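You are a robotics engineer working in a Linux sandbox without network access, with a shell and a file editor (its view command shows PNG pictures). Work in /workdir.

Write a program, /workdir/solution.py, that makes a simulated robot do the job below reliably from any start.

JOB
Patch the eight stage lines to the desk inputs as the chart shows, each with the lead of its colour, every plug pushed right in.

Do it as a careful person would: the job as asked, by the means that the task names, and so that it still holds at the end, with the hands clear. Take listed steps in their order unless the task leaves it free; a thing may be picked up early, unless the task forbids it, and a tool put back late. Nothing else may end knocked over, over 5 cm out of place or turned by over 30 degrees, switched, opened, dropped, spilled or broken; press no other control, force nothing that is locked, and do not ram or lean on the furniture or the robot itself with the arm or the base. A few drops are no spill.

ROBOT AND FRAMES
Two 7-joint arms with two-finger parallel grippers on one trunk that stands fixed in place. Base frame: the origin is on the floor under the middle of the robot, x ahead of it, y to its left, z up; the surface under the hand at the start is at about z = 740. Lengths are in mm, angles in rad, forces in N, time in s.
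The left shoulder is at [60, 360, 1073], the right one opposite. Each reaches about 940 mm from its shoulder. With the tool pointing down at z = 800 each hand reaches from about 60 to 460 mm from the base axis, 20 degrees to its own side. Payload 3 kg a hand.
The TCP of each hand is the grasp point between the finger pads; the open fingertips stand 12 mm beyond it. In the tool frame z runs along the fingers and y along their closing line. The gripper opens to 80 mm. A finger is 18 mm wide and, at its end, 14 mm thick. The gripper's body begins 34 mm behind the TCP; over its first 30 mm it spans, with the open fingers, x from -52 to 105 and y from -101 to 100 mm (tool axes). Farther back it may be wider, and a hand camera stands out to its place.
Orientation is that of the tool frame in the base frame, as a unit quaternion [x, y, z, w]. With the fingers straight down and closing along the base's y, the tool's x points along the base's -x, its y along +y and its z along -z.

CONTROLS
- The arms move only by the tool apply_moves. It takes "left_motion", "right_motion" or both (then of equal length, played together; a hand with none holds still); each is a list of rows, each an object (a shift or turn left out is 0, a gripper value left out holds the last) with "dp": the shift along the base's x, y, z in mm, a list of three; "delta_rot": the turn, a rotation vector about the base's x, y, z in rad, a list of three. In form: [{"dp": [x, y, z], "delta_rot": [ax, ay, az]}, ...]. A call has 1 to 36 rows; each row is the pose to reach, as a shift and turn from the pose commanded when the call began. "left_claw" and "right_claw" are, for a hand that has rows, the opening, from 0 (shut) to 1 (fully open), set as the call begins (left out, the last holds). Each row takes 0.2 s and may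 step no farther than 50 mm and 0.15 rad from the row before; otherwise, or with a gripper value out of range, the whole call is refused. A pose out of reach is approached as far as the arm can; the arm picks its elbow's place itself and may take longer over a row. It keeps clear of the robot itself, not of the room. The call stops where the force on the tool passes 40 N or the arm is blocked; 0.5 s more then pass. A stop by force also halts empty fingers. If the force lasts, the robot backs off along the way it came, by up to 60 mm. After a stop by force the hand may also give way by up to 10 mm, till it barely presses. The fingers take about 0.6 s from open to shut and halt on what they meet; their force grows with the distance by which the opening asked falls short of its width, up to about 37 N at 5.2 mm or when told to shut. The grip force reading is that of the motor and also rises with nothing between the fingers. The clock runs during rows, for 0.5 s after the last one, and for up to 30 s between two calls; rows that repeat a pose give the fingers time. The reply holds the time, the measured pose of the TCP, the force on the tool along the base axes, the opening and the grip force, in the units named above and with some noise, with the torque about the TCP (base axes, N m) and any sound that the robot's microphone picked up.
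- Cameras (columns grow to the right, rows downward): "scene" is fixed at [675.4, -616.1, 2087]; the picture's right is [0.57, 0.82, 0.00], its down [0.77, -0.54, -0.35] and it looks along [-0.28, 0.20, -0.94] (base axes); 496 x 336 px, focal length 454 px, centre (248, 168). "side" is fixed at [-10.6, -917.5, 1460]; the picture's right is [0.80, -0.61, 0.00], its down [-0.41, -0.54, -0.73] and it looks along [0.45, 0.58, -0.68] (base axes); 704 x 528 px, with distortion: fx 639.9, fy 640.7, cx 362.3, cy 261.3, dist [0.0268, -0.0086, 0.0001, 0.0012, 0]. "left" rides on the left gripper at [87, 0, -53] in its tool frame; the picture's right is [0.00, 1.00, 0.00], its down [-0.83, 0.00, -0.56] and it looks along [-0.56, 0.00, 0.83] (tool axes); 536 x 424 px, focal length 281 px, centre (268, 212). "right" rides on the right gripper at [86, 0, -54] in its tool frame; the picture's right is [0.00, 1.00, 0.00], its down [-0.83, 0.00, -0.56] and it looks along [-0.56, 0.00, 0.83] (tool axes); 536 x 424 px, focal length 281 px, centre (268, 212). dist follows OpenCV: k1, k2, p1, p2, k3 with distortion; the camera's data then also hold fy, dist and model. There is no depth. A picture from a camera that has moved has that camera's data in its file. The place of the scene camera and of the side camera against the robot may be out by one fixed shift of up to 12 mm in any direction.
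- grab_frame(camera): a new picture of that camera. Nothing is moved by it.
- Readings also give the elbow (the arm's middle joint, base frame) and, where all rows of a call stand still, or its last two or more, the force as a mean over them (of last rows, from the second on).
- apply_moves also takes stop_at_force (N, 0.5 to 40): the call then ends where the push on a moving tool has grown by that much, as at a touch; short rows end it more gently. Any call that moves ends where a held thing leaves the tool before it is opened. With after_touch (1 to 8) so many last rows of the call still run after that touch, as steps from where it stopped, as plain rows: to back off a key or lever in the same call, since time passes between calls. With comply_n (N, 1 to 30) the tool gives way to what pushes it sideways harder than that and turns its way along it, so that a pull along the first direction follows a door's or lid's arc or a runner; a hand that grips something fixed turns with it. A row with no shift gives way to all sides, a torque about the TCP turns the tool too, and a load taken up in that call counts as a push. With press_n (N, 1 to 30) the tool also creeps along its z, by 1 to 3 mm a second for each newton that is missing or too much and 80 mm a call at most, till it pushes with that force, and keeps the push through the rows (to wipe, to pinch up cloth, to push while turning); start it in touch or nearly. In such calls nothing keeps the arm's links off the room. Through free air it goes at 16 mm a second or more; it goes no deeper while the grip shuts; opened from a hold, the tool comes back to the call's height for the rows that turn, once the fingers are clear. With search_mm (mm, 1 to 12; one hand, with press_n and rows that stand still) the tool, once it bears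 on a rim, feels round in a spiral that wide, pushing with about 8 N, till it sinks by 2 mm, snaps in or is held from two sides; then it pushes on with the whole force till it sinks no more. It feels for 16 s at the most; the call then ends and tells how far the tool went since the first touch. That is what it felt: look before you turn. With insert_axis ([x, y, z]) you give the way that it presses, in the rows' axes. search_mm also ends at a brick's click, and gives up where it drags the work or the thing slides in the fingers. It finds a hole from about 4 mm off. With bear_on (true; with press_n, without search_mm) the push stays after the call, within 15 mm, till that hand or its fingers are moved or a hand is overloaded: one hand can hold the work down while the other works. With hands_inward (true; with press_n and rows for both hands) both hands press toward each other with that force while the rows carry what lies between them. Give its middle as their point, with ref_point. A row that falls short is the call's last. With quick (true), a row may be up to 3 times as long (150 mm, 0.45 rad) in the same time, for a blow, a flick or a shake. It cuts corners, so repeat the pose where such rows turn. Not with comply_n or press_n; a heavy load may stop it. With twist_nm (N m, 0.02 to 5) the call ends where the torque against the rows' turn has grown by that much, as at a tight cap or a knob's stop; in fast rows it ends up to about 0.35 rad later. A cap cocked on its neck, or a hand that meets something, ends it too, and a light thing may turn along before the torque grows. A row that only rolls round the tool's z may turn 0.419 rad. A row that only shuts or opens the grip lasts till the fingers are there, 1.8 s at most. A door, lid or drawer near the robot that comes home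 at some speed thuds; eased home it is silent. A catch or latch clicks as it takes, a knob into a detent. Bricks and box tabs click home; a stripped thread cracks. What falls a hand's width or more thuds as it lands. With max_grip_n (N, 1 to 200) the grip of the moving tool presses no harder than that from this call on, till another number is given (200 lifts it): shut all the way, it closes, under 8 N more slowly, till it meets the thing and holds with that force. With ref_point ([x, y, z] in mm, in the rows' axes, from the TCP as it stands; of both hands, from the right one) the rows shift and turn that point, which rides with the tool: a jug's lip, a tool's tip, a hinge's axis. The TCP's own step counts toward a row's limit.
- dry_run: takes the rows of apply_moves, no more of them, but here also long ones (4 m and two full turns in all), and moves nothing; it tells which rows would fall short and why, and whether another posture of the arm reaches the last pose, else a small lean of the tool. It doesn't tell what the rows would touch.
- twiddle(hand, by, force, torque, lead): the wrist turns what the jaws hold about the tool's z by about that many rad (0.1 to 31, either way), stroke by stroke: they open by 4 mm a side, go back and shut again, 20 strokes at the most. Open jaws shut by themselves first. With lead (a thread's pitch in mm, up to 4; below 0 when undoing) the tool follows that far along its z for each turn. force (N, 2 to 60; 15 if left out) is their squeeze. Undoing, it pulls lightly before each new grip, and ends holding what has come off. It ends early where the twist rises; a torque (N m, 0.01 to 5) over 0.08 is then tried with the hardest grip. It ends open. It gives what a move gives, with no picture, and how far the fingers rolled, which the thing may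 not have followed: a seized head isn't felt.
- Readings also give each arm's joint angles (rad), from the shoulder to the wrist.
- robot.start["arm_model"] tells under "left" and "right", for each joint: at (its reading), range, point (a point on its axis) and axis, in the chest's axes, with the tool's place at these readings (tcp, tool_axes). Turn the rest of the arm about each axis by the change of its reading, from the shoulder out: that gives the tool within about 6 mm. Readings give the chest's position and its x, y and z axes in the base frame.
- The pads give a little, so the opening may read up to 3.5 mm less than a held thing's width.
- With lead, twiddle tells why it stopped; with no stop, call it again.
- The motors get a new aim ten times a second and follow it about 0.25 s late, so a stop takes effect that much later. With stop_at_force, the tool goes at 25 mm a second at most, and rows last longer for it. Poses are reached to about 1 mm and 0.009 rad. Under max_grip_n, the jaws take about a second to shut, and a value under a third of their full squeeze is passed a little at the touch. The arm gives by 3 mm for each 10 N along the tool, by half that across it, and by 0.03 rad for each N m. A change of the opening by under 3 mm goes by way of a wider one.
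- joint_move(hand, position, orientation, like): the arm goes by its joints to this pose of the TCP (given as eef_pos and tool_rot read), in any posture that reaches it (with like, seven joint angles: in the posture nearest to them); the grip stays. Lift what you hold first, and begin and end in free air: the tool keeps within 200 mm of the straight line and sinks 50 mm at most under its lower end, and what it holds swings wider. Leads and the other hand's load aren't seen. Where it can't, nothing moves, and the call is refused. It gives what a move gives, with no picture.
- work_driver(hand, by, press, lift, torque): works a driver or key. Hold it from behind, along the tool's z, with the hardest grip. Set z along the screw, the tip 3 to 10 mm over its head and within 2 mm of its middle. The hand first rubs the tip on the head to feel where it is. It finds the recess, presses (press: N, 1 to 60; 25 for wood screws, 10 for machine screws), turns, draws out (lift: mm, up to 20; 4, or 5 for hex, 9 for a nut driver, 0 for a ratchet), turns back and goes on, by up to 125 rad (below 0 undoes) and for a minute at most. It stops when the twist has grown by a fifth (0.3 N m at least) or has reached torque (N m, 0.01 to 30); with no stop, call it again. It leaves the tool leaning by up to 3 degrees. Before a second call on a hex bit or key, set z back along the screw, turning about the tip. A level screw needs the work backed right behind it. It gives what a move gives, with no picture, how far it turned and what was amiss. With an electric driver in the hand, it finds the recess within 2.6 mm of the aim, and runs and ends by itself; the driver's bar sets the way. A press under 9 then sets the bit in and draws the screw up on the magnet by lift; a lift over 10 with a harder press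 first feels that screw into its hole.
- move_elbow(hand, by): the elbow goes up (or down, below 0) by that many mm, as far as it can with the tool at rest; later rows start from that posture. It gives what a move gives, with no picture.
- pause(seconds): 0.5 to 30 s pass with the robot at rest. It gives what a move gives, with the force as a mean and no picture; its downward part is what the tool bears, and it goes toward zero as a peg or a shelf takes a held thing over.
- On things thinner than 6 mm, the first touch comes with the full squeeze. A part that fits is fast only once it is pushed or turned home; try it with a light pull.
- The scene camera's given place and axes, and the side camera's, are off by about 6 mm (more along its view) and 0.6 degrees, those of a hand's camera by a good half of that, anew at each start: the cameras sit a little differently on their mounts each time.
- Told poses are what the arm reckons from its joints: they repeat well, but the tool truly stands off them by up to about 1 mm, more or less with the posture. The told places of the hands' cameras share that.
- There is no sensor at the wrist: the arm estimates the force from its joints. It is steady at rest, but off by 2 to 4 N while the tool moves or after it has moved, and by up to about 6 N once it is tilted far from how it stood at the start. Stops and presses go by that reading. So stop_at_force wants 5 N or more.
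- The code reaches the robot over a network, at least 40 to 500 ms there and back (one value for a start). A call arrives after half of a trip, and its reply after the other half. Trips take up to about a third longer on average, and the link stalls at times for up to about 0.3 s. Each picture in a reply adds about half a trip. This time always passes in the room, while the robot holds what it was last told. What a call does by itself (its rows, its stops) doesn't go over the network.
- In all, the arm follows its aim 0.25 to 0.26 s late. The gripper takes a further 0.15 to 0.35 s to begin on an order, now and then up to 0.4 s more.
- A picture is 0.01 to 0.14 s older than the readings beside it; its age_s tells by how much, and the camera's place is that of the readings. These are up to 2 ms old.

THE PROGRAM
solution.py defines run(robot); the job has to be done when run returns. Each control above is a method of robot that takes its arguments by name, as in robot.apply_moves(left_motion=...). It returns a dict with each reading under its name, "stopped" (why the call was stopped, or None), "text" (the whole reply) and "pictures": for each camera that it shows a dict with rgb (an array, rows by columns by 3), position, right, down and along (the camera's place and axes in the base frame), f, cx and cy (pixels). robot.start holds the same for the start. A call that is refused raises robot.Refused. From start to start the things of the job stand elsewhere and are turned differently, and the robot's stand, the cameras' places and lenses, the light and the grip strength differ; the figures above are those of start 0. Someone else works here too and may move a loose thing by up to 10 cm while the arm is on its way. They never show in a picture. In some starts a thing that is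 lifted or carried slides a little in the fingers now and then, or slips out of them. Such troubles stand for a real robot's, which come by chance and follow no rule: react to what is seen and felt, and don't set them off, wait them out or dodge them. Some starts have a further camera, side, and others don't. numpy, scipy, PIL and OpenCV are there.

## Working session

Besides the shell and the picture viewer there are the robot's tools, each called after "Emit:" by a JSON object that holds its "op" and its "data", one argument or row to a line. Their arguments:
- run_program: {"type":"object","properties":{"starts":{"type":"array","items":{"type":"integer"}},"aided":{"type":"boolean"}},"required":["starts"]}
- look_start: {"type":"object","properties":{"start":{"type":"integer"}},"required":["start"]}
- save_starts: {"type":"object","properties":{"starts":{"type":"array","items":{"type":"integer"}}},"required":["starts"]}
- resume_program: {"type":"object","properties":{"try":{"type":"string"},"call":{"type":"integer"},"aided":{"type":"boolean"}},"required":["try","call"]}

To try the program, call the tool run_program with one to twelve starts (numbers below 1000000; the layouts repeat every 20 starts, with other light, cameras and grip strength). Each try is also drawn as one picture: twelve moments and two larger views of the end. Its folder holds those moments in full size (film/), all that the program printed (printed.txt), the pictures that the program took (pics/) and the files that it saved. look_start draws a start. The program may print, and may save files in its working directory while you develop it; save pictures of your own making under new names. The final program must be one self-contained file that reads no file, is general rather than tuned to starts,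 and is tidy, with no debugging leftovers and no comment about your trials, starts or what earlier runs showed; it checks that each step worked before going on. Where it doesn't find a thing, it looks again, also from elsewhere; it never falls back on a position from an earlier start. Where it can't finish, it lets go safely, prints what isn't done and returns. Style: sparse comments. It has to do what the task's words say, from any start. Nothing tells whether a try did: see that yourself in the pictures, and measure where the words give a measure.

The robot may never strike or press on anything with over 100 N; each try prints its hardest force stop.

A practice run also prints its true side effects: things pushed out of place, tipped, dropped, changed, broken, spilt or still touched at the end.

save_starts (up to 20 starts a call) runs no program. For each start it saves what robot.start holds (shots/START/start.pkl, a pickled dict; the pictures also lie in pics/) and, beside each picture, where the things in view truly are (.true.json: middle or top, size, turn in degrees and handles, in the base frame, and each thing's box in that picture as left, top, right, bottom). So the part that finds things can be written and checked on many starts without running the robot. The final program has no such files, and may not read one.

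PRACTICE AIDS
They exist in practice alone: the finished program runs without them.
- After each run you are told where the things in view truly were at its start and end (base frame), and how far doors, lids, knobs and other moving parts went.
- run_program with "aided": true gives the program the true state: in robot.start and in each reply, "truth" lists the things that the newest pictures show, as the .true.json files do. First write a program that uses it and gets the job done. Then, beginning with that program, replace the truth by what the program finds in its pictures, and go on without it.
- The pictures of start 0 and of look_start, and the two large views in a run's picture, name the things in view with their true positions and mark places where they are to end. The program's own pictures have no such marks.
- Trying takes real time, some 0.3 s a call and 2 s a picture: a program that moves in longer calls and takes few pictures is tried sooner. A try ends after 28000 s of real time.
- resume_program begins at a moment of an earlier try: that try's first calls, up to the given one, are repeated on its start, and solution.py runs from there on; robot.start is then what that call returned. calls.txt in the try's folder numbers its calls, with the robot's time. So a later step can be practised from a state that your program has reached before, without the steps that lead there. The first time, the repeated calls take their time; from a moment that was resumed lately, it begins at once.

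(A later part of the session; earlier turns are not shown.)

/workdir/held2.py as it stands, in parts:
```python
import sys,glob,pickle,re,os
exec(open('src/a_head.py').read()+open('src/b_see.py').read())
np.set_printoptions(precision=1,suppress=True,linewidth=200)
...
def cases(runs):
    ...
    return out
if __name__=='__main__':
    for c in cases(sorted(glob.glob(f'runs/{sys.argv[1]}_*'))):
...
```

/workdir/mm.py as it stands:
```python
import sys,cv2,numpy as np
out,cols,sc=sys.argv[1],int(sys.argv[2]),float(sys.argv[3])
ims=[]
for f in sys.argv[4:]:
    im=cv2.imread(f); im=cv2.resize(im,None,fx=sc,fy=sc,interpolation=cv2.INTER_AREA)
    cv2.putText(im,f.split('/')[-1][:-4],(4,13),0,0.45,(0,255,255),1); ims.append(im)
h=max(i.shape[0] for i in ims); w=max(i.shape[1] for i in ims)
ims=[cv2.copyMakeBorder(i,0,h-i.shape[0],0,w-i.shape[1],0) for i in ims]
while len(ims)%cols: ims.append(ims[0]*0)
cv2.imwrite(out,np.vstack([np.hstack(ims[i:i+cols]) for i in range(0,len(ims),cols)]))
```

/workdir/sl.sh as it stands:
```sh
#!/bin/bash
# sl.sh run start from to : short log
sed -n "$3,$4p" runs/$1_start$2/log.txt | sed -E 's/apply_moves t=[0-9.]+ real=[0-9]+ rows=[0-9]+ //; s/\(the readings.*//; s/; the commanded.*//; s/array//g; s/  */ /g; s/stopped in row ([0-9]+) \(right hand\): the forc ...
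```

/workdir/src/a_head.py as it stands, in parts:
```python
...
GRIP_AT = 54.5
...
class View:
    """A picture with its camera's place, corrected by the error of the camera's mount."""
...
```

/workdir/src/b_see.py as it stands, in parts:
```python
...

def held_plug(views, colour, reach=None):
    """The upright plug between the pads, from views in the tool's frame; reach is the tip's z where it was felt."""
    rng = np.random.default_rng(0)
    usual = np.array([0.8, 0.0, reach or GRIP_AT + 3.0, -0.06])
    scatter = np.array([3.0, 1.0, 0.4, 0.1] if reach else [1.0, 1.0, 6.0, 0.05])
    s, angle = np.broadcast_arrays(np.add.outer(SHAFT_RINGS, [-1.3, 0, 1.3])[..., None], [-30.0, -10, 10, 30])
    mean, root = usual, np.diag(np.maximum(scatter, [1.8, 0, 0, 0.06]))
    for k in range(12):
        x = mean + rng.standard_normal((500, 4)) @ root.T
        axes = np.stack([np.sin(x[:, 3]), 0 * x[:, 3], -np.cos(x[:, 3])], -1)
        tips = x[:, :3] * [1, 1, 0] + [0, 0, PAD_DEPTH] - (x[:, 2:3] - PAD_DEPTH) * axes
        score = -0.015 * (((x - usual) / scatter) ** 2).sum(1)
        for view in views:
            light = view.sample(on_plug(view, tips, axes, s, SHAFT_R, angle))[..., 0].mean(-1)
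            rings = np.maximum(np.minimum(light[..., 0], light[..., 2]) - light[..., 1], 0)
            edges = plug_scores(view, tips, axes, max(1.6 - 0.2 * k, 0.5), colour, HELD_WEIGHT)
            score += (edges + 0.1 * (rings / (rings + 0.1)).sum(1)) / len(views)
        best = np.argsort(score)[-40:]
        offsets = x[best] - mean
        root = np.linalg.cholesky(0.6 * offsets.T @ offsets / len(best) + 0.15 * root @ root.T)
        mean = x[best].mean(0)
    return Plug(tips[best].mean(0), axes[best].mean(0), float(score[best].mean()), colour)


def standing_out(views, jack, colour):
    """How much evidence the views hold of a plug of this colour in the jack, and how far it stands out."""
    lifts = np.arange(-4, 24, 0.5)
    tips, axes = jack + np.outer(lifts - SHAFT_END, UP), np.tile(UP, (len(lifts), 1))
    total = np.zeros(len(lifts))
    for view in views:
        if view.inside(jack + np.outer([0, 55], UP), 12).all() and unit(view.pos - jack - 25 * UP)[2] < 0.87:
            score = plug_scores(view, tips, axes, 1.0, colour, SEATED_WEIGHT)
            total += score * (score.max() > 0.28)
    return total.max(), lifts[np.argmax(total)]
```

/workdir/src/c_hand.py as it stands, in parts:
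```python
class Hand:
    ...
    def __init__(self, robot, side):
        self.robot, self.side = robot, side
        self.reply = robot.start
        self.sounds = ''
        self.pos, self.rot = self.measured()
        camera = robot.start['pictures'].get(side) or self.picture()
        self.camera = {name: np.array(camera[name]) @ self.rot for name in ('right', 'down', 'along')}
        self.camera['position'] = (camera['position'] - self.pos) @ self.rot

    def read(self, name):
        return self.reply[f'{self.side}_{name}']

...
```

```bash
cd /workdir && cat > held3.py <<'E'
import sys
sys.argv=['x','016']
exec(open('held2.py').read().split("if __name__")[0])
from multiprocessing import Pool
C=cases(sorted(glob.glob('runs/016_*')))+cases(sorted(glob.glob('runs/011_*'))[2:])+cases(['runs/011_start13'])
src=open('src/b_see.py').read()
fn=src[src.index('def held_plug'):src.index('def standing_out')]
def work(a):
    k,x0,sx,ln,sl=a
    g=dict(globals()); exec(fn.replace('[0.8, 0.0, reach or GRIP_AT + 3.0, -0.06]',f'[{x0},0,reach or 63.,{ln}]').replace('[1.0, 1.0, 6.0, 0.05]',f'[{sx},1.5,6.0,{sl}]'),g)
    c=C[k]; o=pickle.load(open(c['views'][0]['f'],'rb')); v=View(o['pictures']['right'],o['mount'])
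    p=g['held_plug']([v],c['views'][0]['colour'])
    return p.tip[0]+p.axis[0]*(p.tip[2]-7),p.tip[2],np.degrees(p.axis[0]),p.score,p.tip[0]
if __name__=='__main__':
  with Pool(4) as P:
    for par in ((0.8,1,-.06,.05),(2.5,1.5,-.02,.04),(2.5,3,-.02,.04),(2.5,6,-.02,.04),(2.5,2,-.01,.02)):
        R=np.array(P.map(work,[(k,*par) for k in range(len(C))]))
        T=np.array([[c['x0'],c['reach']] for c in C]); new=np.array(['016' in c['views'][0]['f'] for c in C])
        for m in (new,~new):
            e=R[m,:2]-T[m]
            print(par,'x0 err %.1f±%.1f corr %.2f  reach err med %.1f mad %.1f lean %.1f±%.1f score %.2f  tipx-truex0 %.1f±%.1f | true x0 %.1f±%.1f'%(e[:,0].mean(),e[:,0].std(),np.corrcoef(R[m,0],T[m,0])[0,1],np.median(e[:,1]),np.median(abs(e[:,1]-np.median(e[:,1]))),R[m,2].mean(),R[m,2].std(),R[m,3].mean(),(R[m,4]-T[m,0]).mean(),(R[m,4]-T[m,0]).std(),T[m,0].mean(),T[m,0].std()))
E
nproc; time python3 held3.py; python3 mm.py tmp/o.png 4 0.6 runs/016_start16/n{003,029,096,024}_held.jpg runs/016_start3/n{076,090,094}_TROUBLE.jpg runs/016_start0/n136_held.jpg
```

```text
2
(0.8, 1, -0.06, 0.05) x0 err -2.4±1.5 corr 0.49  reach err med 3.6 mad 1.3 lean -1.0±1.8 score 0.61  tipx-truex0 -1.4±2.8 | true x0 3.1±1.7
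(0.8, 1, -0.06, 0.05) x0 err -0.5±0.9 corr 0.48  reach err med 1.6 mad 0.5 lean -1.9±0.7 score 0.64  tipx-truex0 1.4±1.3 | true x0 0.8±1.0
(2.5, 1.5, -0.02, 0.04) x0 err -1.1±1.5 corr 0.44  reach err med 2.8 mad 1.2 lean 0.4±1.4 score 0.62  tipx-truex0 -1.6±2.3 | true x0 3.1±1.7
(2.5, 1.5, -0.02, 0.04) x0 err 0.8±0.9 corr 0.56  reach err med 0.5 mad 0.7 lean -1.1±0.8 score 0.64  tipx-truex0 1.8±1.3 | true x0 0.8±1.0
(2.5, 3, -0.02, 0.04) x0 err -1.6±1.8 corr 0.51  reach err med 3.1 mad 1.3 lean 0.2±1.4 score 0.63  tipx-truex0 -1.8±2.4 | true x0 3.1±1.7
(2.5, 3, -0.02, 0.04) x0 err -0.0±1.6 corr 0.43  reach err med 1.0 mad 0.9 lean -1.7±1.0 score 0.65  tipx-truex0 1.6±1.4 | true x0 0.8±1.0
(2.5, 6, -0.02, 0.04) x0 err -2.0±2.4 corr 0.53  reach err med 3.6 mad 1.2 lean -0.0±1.4 score 0.64  tipx-truex0 -2.0±2.7 | true x0 3.1±1.7
(2.5, 6, -0.02, 0.04) x0 err -0.9±1.9 corr 0.38  reach err med 1.8 mad 0.6 lean -2.1±1.4 score 0.66  tipx-truex0 1.2±1.5 | true x0 0.8±1.0
(2.5, 2, -0.01, 0.02) x0 err -1.6±1.7 corr 0.30  reach err med 3.3 mad 1.4 lean 0.1±0.9 score 0.62  tipx-truex0 -1.7±2.3 | true x0 3.1±1.7
(2.5, 2, -0.01, 0.02) x0 err 0.9±1.1 corr 0.39  reach err med 0.6 mad 0.7 lean -0.9±0.6 score 0.63  tipx-truex0 1.7±1.4 | true x0 0.8±1.0
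real	0m21.668s
user	0m39.125s
sys	0m1.833s
```

View /workdir/tmp/o.png

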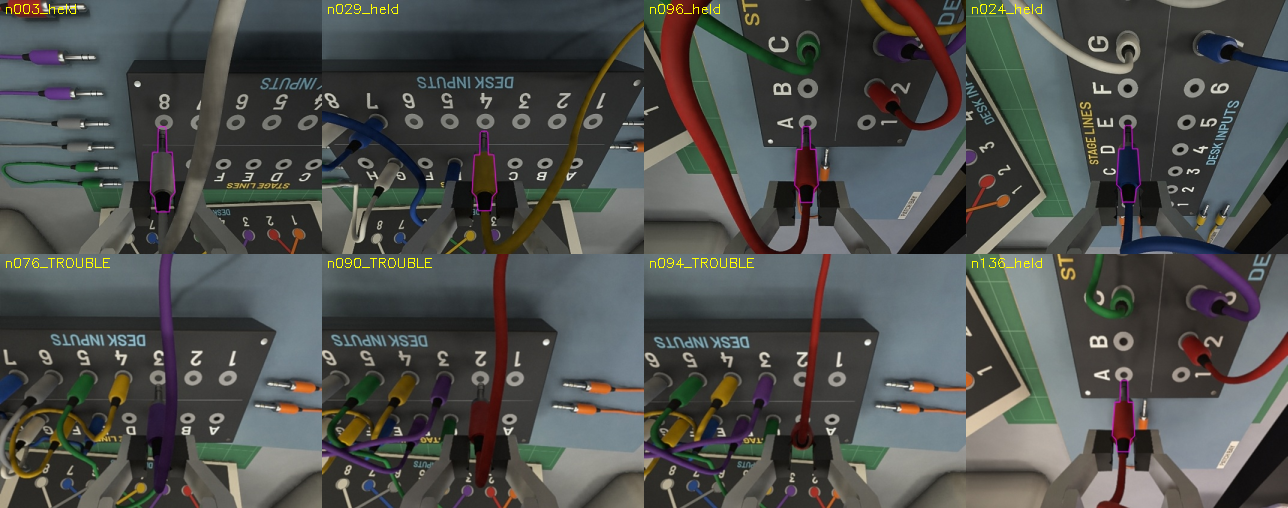

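```bash
cd /workdir && ./sl.sh 016 3 609 640 | grep -v dry; echo ...; ./sl.sh 016 3 672 716| grep -v dry; echo ...; ./sl.sh 016 3 800 856 | grep -v -e dry -e box
```

```text
n090_TROUBLE [] the plug does not stand right in the fingers
 #495 p=[-28.3 84.7 119.6] F=[-0.6, 0.1, -1.2] w=12.5
 #496 p=[-125.6 134.5 119.9] F=[-0.9, -1.1, -0.8] w=12.5
 #497 p=[-125. 135.5 20.5] F=[-2.7, 0.5, 0.5] w=12.5
 #498 p=[-125.2 135.1 19.4] F=[-1.7, -0.3, -0.3] w=26.5
 #499 p=[-125.9 135.3 169.8] F=[-0.7, -0.3, 0.6] w=26.5
 #500 p=[-70.8 99.6 279.9] F=[-1.6, 0.1, 0.1] w=26.5
 #501 joint_move t=1138.1 real=2919 rows=0 p=[-69.5 100.4 280. ] F=[-1.6, 0.1, -1.0] w=26.5
 #502 p=[-85.5 149.9 170. ] F=[-1.4, 0.1, -0.7] w=79.6
 box 0.86 0.66 [0.8 -0.4 0. ] 0.51
n091_lead [('red', ([-149., 102., -41.]), 'hd', 57, 'sl', 6, 0.62), ('red', ([-201., 191., -41.]), 'hd', 58, 'sl', -1, 0.61)]
 #504 p=[-204. 186.5 169.8] F=[-0.3, 0.2, 0.6] w=41.6
 #505 p=[-204.7 186.6 75.6] F=[-0.6, -1.4, 1.1] w=41.6
n092_pick [('red', ([-204., 192., -51.]), 'hd', 58, 'sl', 1, 0.59)]
grip 1.5 [-206.4 188.4 -42.1] [51.6 1.1 0. 0. 3. 21. ] 0
 #508 p=[-207.1 187.7 -42.1] F=[-1.6, 0.3, 0.5] w=20.6
 #509 p=[-207.3 187.6 -41.9] F=[-1.4, 0.5, 0.1] w=13.0
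 #510 p=[-206.7 187. 360.1] F=[0.2, 0.1, -0.5] w=13.0
 #511 p=[-125.3 399.8 359.6] F=[-1.3, 0.3, -0.9] w=13.0
hanging
 #512 p=[-125.5 144.1 95.5] F=[-1.1, 0.9, -0.9] w=13.0
laid
 #513 p=[-130. 123.9 25.7] F=[-2.8, 1.1, -1.1] w=13.0
 #514 p=[-79.8 124.7 46.5] F=[-0.1, 0.6, -0.2] w=13.1
 #515 p=[-86. 123.9 46.8] F=[-1.7, -0.4, -0.7] w=12.8
 #517 p=[-86.1 84.6 79.9] F=[-0.8, -0.1, -0.7] w=12.8
 #518 p=[-29.1 83.8 80.1] F=[-2.1, -0.6, -3.0] w=13.0
 #519 p=[-29.2 85.2 83.2] F=[-3.5, -0.1, -2.2] w=12.8
n093_held [('red', '', 'hd', 0, 'sl', -85, -0.05)] [5.4 1. 62.5] -4.8
n094_TROUBLE [] the plug does not stand right in the fingers
 #522 p=[-28.4 84.6 120.4] F=[-1.5, 0.2, -1.2] w=12.8
...
 #549 p=[-23.7 83.9 38.9] F=[3.5, 2.2, 14.1] w=12.8
 #550 p=[-23.4 83.8 35.4] F=[3.6, 4.3, 14.4] w=12.8 heard: snap
pushed True [-3.4 0.7 37.7] [3.6, 4.3, 14.4]
 #551 p=[-27.2 83. 35.3] F=[-0.6, 0.1, 0.0] w=19.7
 #552 p=[-21.9 82. 53.8] F=[-0.5, -0.5, -1.9] w=19.8 stop2 F
 #553 p=[-22.8 82.3 56.6] F=[-1.2, 0.0, -2.4] w=19.8 stop1 F
n098_snag [] [-22.8 82.3 56.6]
 #555 p=[22.2 82.9 63.1] F=[-1.8, 0.2, -0.3] w=19.8
 #556 p=[22. 82.9 171.3] F=[-0.8, -0.3, 0.1] w=19.8
in 2
 #558 p=[-113. 84.9 170.5] F=[-1.2, 0.2, -1.1] w=79.7
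 box 1.0 0.62 [0.8 -0.5 0. ] 0.42
n100_inspect []
 stands 2 0.38 1.0
 #560 p=[-91. 195.5 170.9] F=[-2.3, 0.4, -1.8] w=79.7
 box 0.71 0.59 [0.7 -0.3 0. ] 0.45
n101_partner [('red', ([-176., 204., -9.]), 'hd', 99, 'sl', 37, 0.64)]
 #562 p=[-176.9 203.4 171.1] F=[0.1, 0.2, -0.5] w=41.8
 #563 p=[-176.7 203.9 109.7] F=[-0.6, -0.5, 0.1] w=41.8
n102_pick [('red', ([-181., 206., -44.]), 'hd', 99, 'sl', 18, 0.61)]
grip 0.8 [-182.6 204. -35.1] [92.6 18.3 -8. 0. 2.2 42. ] 0
 #566 p=[-182.9 204.5 -34. ] F=[-1.2, -1.4, 0.9] w=41.8
 #567 p=[-183.2 205.6 -29.3] F=[-1.2, 0.6, 2.2] w=0.0
n103_TROUBLE [] no plug between the fingers
 #569 p=[-183.2 205.3 -29.5] F=[-1.5, -0.3, -0.3] w=26.0
 #570 p=[-182.9 204.8 165.2] F=[-0.5, 0.0, -0.5] w=26.0
 #571 p=[-89.6 194.8 170.3] F=[-2.5, 0.5, 0.4] w=79.8
 box 0.72 0.62 [0.9 -0.7 0. ] 0.47
n104_partner [('red', ([-178., 204., -26.]), 'hd', 98, 'sl', 27, 0.66)]
 #573 p=[-177.5 202.8 170. ] F=[-0.1, -0.7, 0.0] w=41.8
 #574 p=[-178. 201.8 91.1] F=[-0.6, 0.8, 0.6] w=41.8
n105_pick [('red', ([-181., 205., -47.]), 'hd', 96, 'sl', 15, 0.62)]
grip 1.9 [-182.2 201.4 -36.9] [89.2 2.9 -8. 0. 2.6 42. ] 0
 #577 p=[-182. 201. -37.3] F=[-1.4, -1.0, -0.8] w=41.8
 #578 p=[-183.5 200.7 -36.9] F=[-4.4, -0.6, -0.3] w=12.5
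 #579 p=[-181.6 200.2 -7.2] F=[-1.5, 0.3, -0.1] w=12.4
 #580 p=[-135.3 199.3 154.7] F=[-1.2, 0.8, -1.7] w=12.4
 #581 p=[-134.8 124.8 100. ] F=[-3.1, 0.4, -0.9] w=12.4
 #582 p=[-129.5 124.2 25.7] F=[-2.9, 0.9, 0.1] w=12.4
 #583 p=[-107.5 124.1 34.1] F=[-3.2, 0.6, -0.4] w=0.0 stopped in row 4 (right hand): the held thing left the tool
n106_TROUBLE [] the arm did not get there
 #585 p=[-107.4 124.4 33.8] F=[-2.3, 0.3, 0.6] w=26.5
 #586 p=[-107.7 123.9 169.1] F=[-0.6, -0.4, -0.8] w=26.5
...
 #654 p=[-7.2 114.7 68.2] F=[-1.0, 0.8, -0.6] w=19.8
 #655 p=[-7.3 115. 169. ] F=[-0.8, 0.5, -0.8] w=19.8
in 1
 #657 p=[-70.2 98.3 279.3] F=[-0.3, 0.0, -0.8] w=19.8
 #658 joint_move t=1500.3 real=3933 rows=0 p=[-70.1 99.7 280. ] F=[-0.7, 0.6, -1.6] w=19.8
 #659 p=[-113.2 118.8 169.9] F=[-0.4, 0.3, 0.3] w=79.7
n119_inspect []
 #661 p=[-87.7 179.3 169.9] F=[-1.8, -0.4, -0.8] w=79.7
n120_inspect []
 stands 1 0.34 -0.5
 #663 p=[-89.9 229.4 170.1] F=[-2.2, 1.0, -0.5] w=79.7
n121_partner [('orange', ([-226., 160., -9.]), 'hd', -71, 'sl', 50, 0.49)]
 #665 p=[-224.5 160. 169.9] F=[-1.4, 1.8, -0.9] w=41.8
 #666 p=[-225.3 159.9 109.9] F=[-2.0, 0.8, -0.7] w=41.8
n122_pick [('orange', ([-242., 156., -20.]), 'hd', -39, 'sl', 38, 0.43)]
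grip 0.0 [-242.9 156. -12.2] [-45.3 30. 0. 0. 0. 42. ] 0
 #669 p=[-243.2 155.9 -12.1] F=[-1.5, 1.3, -1.2] w=41.8
 #670 p=[-243.2 156. -12. ] F=[-2.3, 1.5, -0.3] w=0.0
n123_TROUBLE [] no plug between the fingers
 #672 p=[-243.2 156. -12. ] F=[-2.0, 1.0, -0.4] w=26.0
 #673 p=[-242.9 155.5 170. ] F=[-1.6, 1.0, -1.0] w=26.0
 #674 p=[-89.6 229.4 169.8] F=[-2.5, 0.9, -0.4] w=80.0
n124_partner [('orange', ([-226., 160., -9.]), 'hd', -70, 'sl', 50, 0.49)]
 #676 p=[-225.6 159.4 170.1] F=[-1.8, 1.3, -0.4] w=42.0
 #677 p=[-225.7 159.5 110.3] F=[-2.7, 0.4, -0.2] w=42.0
n125_pick [('orange', ([-242., 155., -20.]), 'hd', -40, 'sl', 39, 0.45)]
grip 0.0 [-242.8 155.8 -12.2] [-46.3 30. 0. 0. 0. 42. ] 0
 #680 p=[-243.3 155.6 -12.2] F=[-3.8, 1.0, -1.7] w=42.0
 #681 p=[-243.3 155.6 -12.1] F=[-3.0, 1.1, -1.6] w=0.0
n126_TROUBLE [] no plug between the fingers
 #683 p=[-243.3 155.6 -12.1] F=[-2.5, 0.5, -2.1] w=26.0
 #684 p=[-242.7 155.7 169.9] F=[-1.0, -0.3, -1.8] w=26.0
 #685 p=[-90. 229.4 170. ] F=[-2.7, 1.5, -0.6] w=80.0
n127_partner []
n128_partner []
 #687 p=[-89.6 59.2 169.7] F=[-2.3, 1.5, -0.6] w=80.0
n129_partner []
n130_partner [('orange', ([-54., 115., 40.]), 'hd', 37, 'sl', 54, 0.43)]
 #689 p=[-53.7 115.6 170.1] F=[-2.0, 0.7, -0.4] w=55.0
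 #690 p=[-54. 115.7 158.5] F=[-1.4, 1.5, -0.2] w=42.1
n131_pick [('orange', ([-37., 116., 47.]), 'hd', 33, 'sl', 61, 0.44)]
grip 0.8 [-36.9 117. 55.8] [26.4 30. -4. 0. 0. 42. ] 0
 #693 p=[-35.8 117.9 57.3] F=[-1.7, 2.7, 2.3] w=41.8
 #694 p=[-36.3 117.1 56.3] F=[-0.2, -0.8, -0.4] w=3.5
n132_TROUBLE [] no plug between the fingers
 #696 p=[-36.5 117. 60.5] F=[-0.9, -0.2, 3.6] w=3.5 stop1 F
 #697 p=[-42.1 118.7 62.4] F=[-0.3, -1.2, -3.9] w=3.5 stop1 F
 #698 p=[-46. 121.3 60.2] F=[3.5, -5.2, -0.8] w=3.5 stop1 F
```

```bash
cd /workdir && python3 mm.py tmp/o.png 4 0.75 runs/016_start3/n{092,101,102,103,105,106,121,122,123,125,126,131}_*.jpg
```

```text
(no output)
```

View /workdir/tmp/o.png

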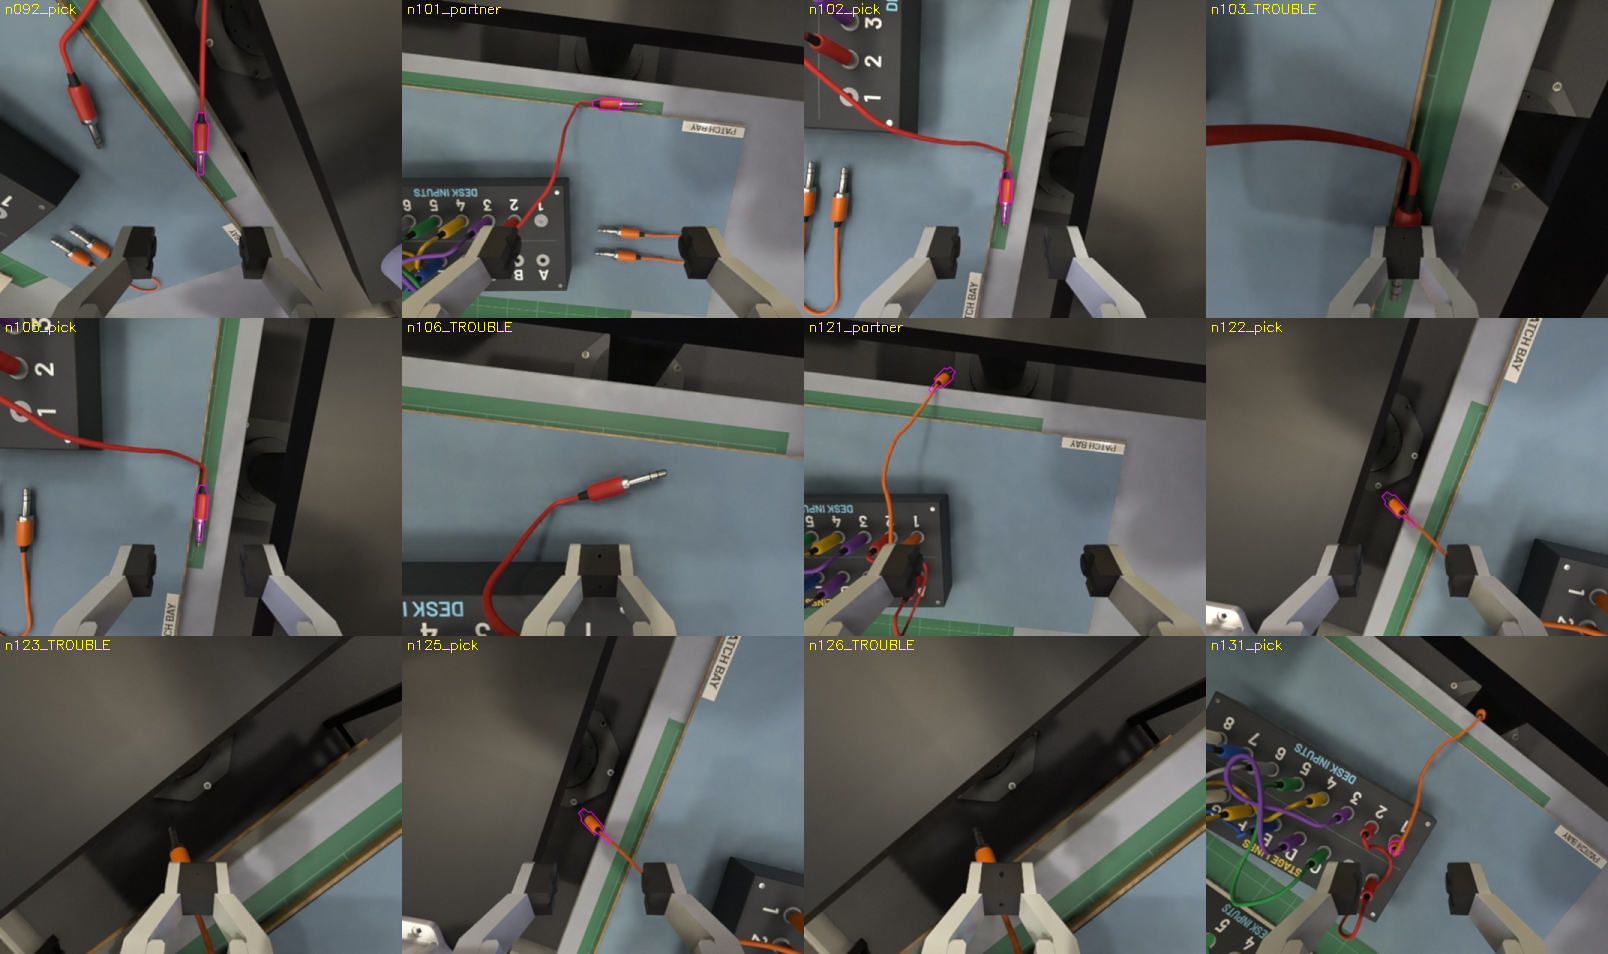

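```bash
cd /workdir && cat > bpos.py <<'E'
import re,sys,glob
for f in sorted(glob.glob(f'runs/{sys.argv[1]}_*/log.txt')):
    out=[];st=None
    for l in open(f):
        if l.startswith('in ') and l[3].isdigit(): st=int(l[3])
        m=re.match(r"n\d+_partner \[\('(\w+)', array\(\[(.*?)\]\), 'hd', (\S+), 'sl', (\S+), (\S+?)\)",l)
        if m and st:
            p=[float(x) for x in m[2].split(',')]
            out.append(f"{st}:({p[0]:.0f},{p[1]-(4.5-st)*34:+.0f} h{m[3]} s{m[4]})"); st=None
    print(f[5:-8],' '.join(out))
E
python3 bpos.py 016; python3 bpos.py 011; ./sl.sh 016 3 762 800 | grep -v -e dry -e box; ls runs/016_start*/ | grep side | head -3;  python3 mm.py tmp/o.png 4 0.75 runs/016_start0/n{007,008,022,076,077,080}_*.jpg runs/016_start3/n{041,042}_*.jpg runs/016_start16/n{044,045}_*.jpg runs/016_start3/n{114,116}_*.jpg
```

```text
016_start0 8:(-180,+90 h120 s22) 8:(-119,+178 h104 s20) 7:(-174,+29 h143 s23) 7:(-136,+86 h118 s-7) 4:(-180,+98 h117 s24) 6:(105,-9 h-71 s25) 5:(-186,+77 h126 s21) 3:(-137,+150 h100 s25) 2:(-179,+119 h119 s25) 1:(-141,+144 h105 s9)
016_start13 8:(-167,+43 h136 s43) 7:(-177,+122 h120 s21) 4:(-127,+169 h118 s11) 6:(-182,+83 h121 s11) 5:(-178,+75 h119 s14) 3:(-191,+122 h122 s5) 2:(-181,+118 h118 s9) 1:(-178,+122 h118 s27)
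016_start16 8:(-179,+62 h122 s16) 7:(-185,+51 h136 s42) 4:(-138,+162 h104 s9) 6:(121,-25 h-99 s-10) 5:(-187,+82 h114 s7) 3:(-123,+157 h97 s6) 2:(-177,+130 h120 s22) 1:(-177,+108 h119 s22)
016_start3 8:(-154,+146 h100 s4) 7:(-177,+100 h120 s25) 4:(-169,+9 h152 s46) 6:(98,-199 h-124 s-6) 5:(-189,+28 h144 s25) 3:(-116,+87 h109 s1) 2:(-176,+119 h99 s37) 1:(-226,+41 h-71 s50)
011_start0 
011_start13 
011_start16 
011_start3 
===== orange
 #625 p=[41.3 237.1 169.3] F=[-1.9, -0.3, 0.7] w=79.7
n114_lead [('orange', ([10., 241., -40.]), 'hd', -90, 'sl', 7, 0.64), ('orange', ([47., 237., -41.]), 'hd', -88, 'sl', 6, 0.64)]
 #627 p=[11.9 242.1 169.3] F=[-1.7, -1.1, -0.5] w=41.8
 #628 p=[11.5 242.4 76.4] F=[-1.3, 0.4, 0.5] w=41.8
n115_pick [('orange', ([10., 240., -43.]), 'hd', -91, 'sl', 0, 0.62)]
grip 0.8 [10.9 244.3 -34.3] [-97. 0.3 0. 0. 2.5 26. ] 1
 #631 p=[12. 242.1 -35. ] F=[-0.4, -1.0, 0.7] w=25.7
 #632 p=[12.5 242.1 -35. ] F=[-0.9, 0.3, -0.2] w=13.3
 #633 p=[12.7 242.3 360. ] F=[-1.6, 0.3, -0.7] w=13.3
 #634 p=[-123.9 398.1 359.1] F=[-0.8, 0.5, -1.4] w=13.3
hanging
 #635 p=[-123.7 147.2 94.6] F=[-1.1, 0.4, -1.4] w=13.3
laid
 #636 p=[-127.9 128.2 24.4] F=[-4.0, 1.3, -1.1] w=13.2
 #637 p=[-77.4 127.8 46.9] F=[-1.7, 0.8, 0.6] w=13.2
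 #638 p=[-84. 127.8 46.7] F=[-1.3, 0.7, 0.0] w=12.8
 #640 p=[-83.6 117. 79.6] F=[-0.1, 0.6, -0.9] w=12.8
 #641 p=[-26.7 116.7 79.6] F=[-0.7, -0.2, -1.7] w=12.8
 #642 p=[-26.5 117.5 83.7] F=[-1.8, 0.7, -1.3] w=12.8
n116_held [('orange', '', 'hd', 0, 'sl', -88, 0.47)] [3. 1.1 68.8] -1.8
 #644 p=[-25.1 115.2 75.4] F=[-0.3, 0.8, -0.5] w=12.8
 #645 p=[-25. 116.6 62.7] F=[-0.8, 2.3, 0.7] w=12.8 stop1 F
entered 6.2
 #646 p=[-27.5 115. 84. ] F=[-0.7, 0.5, -0.8] w=12.8
n117_held [('orange', '', 'hd', 0, 'sl', -88, 0.45)] [3. 1.4 68.6] -1.8
 #648 p=[-27.3 115.6 75. ] F=[-1.5, -0.3, 0.0] w=12.8
 #649 p=[-26.6 117. 57.3] F=[-1.4, 3.0, 4.0] w=12.8
entered 11.4
 #650 p=[-23.3 117.5 39.8] F=[5.5, 5.8, 21.3] w=13.0
 #651 p=[-23.2 117.6 36.4] F=[6.2, 6.3, 22.4] w=12.8
 #652 p=[-22.9 118.1 33.1] F=[3.6, 6.4, 24.3] w=12.8 heard: snap
pushed True [-2.9 1.2 35.7] [3.6, 6.4, 24.3]
 #653 p=[-26.1 117.4 33.6] F=[1.2, 7.3, 1.9] w=18.2
 #654 p=[-7.2 114.7 68.2] F=[-1.0, 0.8, -0.6] w=19.8
n004_side_in.jpg
n019_side_in.jpg
n027_side_in.jpg
```

View /workdir/tmp/o.png

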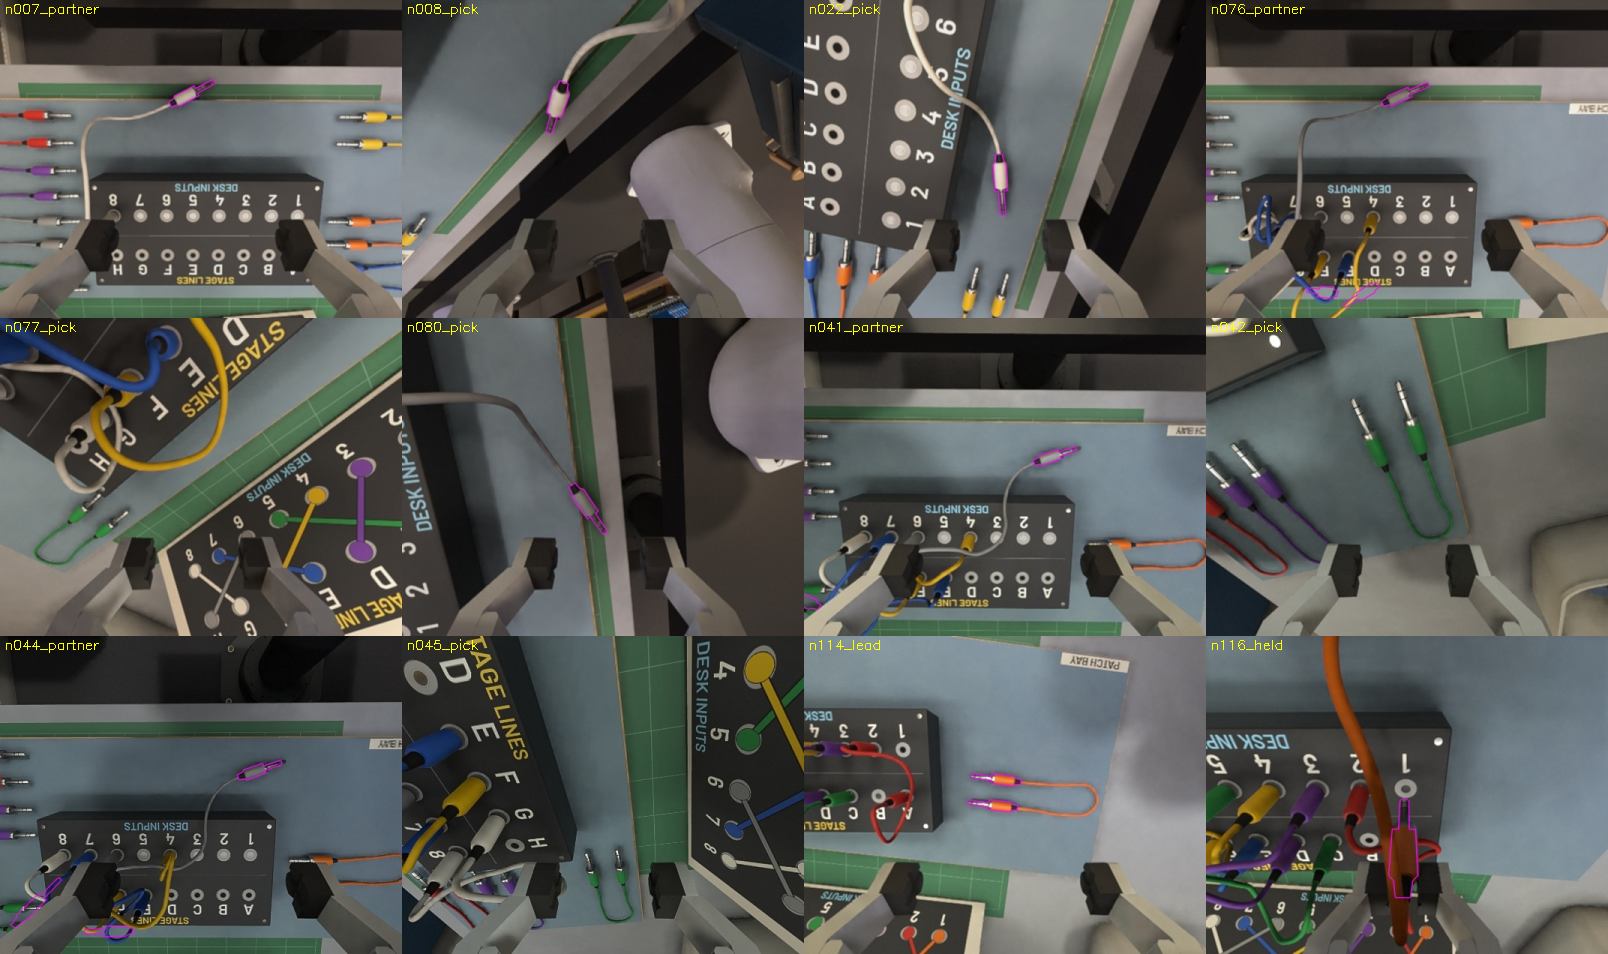

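```bash
cd /workdir && python3 mm.py tmp/o.png 4 0.75 runs/016_start0/n{013,036}_*.jpg runs/016_start3/n{046,047,050}_*.jpg runs/016_start13/n{036,037,090}_*.jpg runs/016_start16/n{053,060,062}_*.jpg runs/016_start3/n098_*.jpg; ./sl.sh 016 3 332 356; ./sl.sh 016 16 398 414; ./sl.sh 016 13 274 285;  Q=1 ./sl.sh 016 0 78 84
```

```text
 #273 p=[30.3 -120. 55.5] F=[-0.1, 1.6, 1.0] w=12.8
entered 11.9
 #274 p=[33.1 -119.9 36.9] F=[2.7, 0.9, 17.7] w=12.8
 #275 p=[33.3 -119.9 35.6] F=[0.5, 0.4, 22.6] w=12.8
 #276 p=[34.1 -119.6 35.7] F=[-3.1, 1.1, 3.4] w=13.0 heard: snap stop2 passed its limit at 40 N 
pushed True [-5.1 0.6 31.7] [-3.1, 1.1, 3.4]
 #277 p=[33.9 -119.6 35.8] F=[-0.7, 0.6, 0.2] w=19.4
 #278 p=[54. -119.9 70.9] F=[-2.0, 1.1, -0.7] w=19.8
 #279 p=[52.6 -118.6 99. ] F=[-3.4, 2.0, -2.3] w=19.7 stop2 F
n047_snag [] [52.6 -118.6 99. ]
 #281 p=[65.8 -118.2 81.1] F=[-5.8, 2.3, -2.0] w=19.1 stop3 F
 #282 p=[62.7 -116.5 92.4] F=[-7.4, 3.6, -2.5] w=19.2 stop1 F
n048_snag [] [62.7 -116.5 92.4]
 #284 p=[73.7 -117. 78.9] F=[-3.7, 1.2, 0.1] w=19.3
 #285 p=[72.5 -115.9 94.5] F=[-5.8, 2.3, -2.3] w=19.0 stop1 F
n049_snag [] [72.5 -115.9 94.5]
 #287 p=[75.1 -111.5 79.3] F=[-4.8, 0.3, -0.7] w=19.7 stop11 F
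 #288 p=[71.8 -109.6 99.5] F=[-5.9, 0.9, -2.0] w=19.7 stop1 F
n050_snag [] [71.8 -109.6 99.5]
 #290 p=[82.5 -112.2 81. ] F=[-6.0, 1.7, -0.8] w=19.4 stop4 F
 #291 p=[83.8 -112.1 170.6] F=[-0.2, -1.2, 0.8] w=19.9
in H
 #293 p=[-55.7 -119. 170.2] F=[-1.9, 0.3, 0.2] w=80.0
 box 0.97 0.62 [15.8 -5.3 0. ] 6.3
BOX MOVED [15.8 -5.3 0. ] 6.299472679593229
entered 12.0
 #325 p=[-24.8 -15.9 36. ] F=[1.7, 1.7, 13.6] w=12.8 heard: snap
pushed True [-1.6 -0.1 32.5] [1.7, 1.7, 13.6]
 #326 p=[-26.2 -16.3 35.3] F=[-0.6, 0.6, 0.2] w=19.8
 #327 p=[-7.1 -16.3 71.1] F=[0.3, 0.6, -0.8] w=19.8
 #328 p=[-7.5 -17. 124.6] F=[-1.4, -2.0, -3.0] w=20.2 stop2 F
n060_snag [] [-7.5 -17. 124.6]
 #330 p=[31.6 -19.9 105.2] F=[-6.1, -2.2, -0.2] w=20.8 stop3 F
 #331 p=[29.8 -20.2 109.9] F=[-6.2, -1.6, -5.9] w=20.8 stop1 F
n061_snag [] [29.8 -20.2 109.9]
 #333 p=[36. -21. 94.4] F=[-3.3, -1.2, -2.4] w=19.8 stop7 F
 #334 p=[35. -21.4 110.5] F=[-2.9, 0.4, -1.5] w=19.8 stop1 F
n062_snag [] [35. -21.4 110.5]
 #336 p=[45.4 -16. 96.8] F=[-1.5, 1.3, -0.1] w=19.8
 #337 p=[45.6 -16.2 170.8] F=[-1.0, 1.0, -0.3] w=19.8
in 5
 #339 p=[-68.6 -15.6 281. ] F=[0.0, -0.3, -0.7] w=19.8
 #226 p=[-23.2 -53.1 37.4] F=[-0.8, -5.0, 17.2] w=12.5 heard: snap
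pushed True [1.8 0.2 34.6] [-0.8, -5.0, 17.2]
 #227 p=[-24.2 -53.2 37.5] F=[0.8, -0.8, 0.8] w=19.5
 #228 p=[-6.7 -62.6 73.6] F=[0.9, 0.4, 0.8] w=19.5
 #229 p=[-6.6 -62.4 108.1] F=[-0.4, 0.1, -0.4] w=19.5 stop2 F
n036_snag [] [-6.6 -62.4 108.1]
 #231 p=[30.5 -84.1 91.6] F=[-6.0, 0.4, -1.2] w=19.8
 #232 p=[30. -84.5 127.3] F=[-3.8, -0.1, -1.9] w=19.5 stop2 F
n037_snag [] [30. -84.5 127.3]
 #234 p=[40.9 -89.3 114.1] F=[0.8, -0.3, 1.0] w=19.5
 #235 p=[40.2 -90.2 172. ] F=[-0.1, 0.2, 0.7] w=19.5
in 6
 #66 p=[-27.3 -119. 170.3] F=[-1.5, 0.7, 0.0] w=26.0 q=[0.3, -0.4, -0.5, 2.7, -0.2, 0.8, -1.6]
 #67 p=[-27.8 -118.8 80.5] F=[-1.3, 0.9, -0.1] w=26.0 q=[0.3, -0.1, -0.5, 2.8, -0.1, 0.5, -1.7]
 #68 p=[-27.7 -118.9 29.7] F=[-1.9, 1.7, 2.9] w=26.0 q=[0.3, 0.1, -0.5, 2.8, 0.2, 0.3, -1.9]
 #69 p=[-27.8 -119.1 28.9] F=[-1.3, 1.5, 2.6] w=13.1 q=[0.3, 0.1, -0.5, 2.8, 0.2, 0.3, -1.9]
 #70 p=[-27.6 -118.9 74.3] F=[-0.6, 0.4, 1.1] w=13.3 q=[0.3, -0.1, -0.5, 2.8, -0.1, 0.4, -1.7] heard: pop
 #71 p=[-27.3 -118.8 76.3] F=[-0.6, 0.7, 1.2] w=12.4 q=[0.3, -0.1, -0.5, 2.8, -0.1, 0.4, -1.7] heard: thud stop1 F
n013_TROUBLE [] the lead is caught
```

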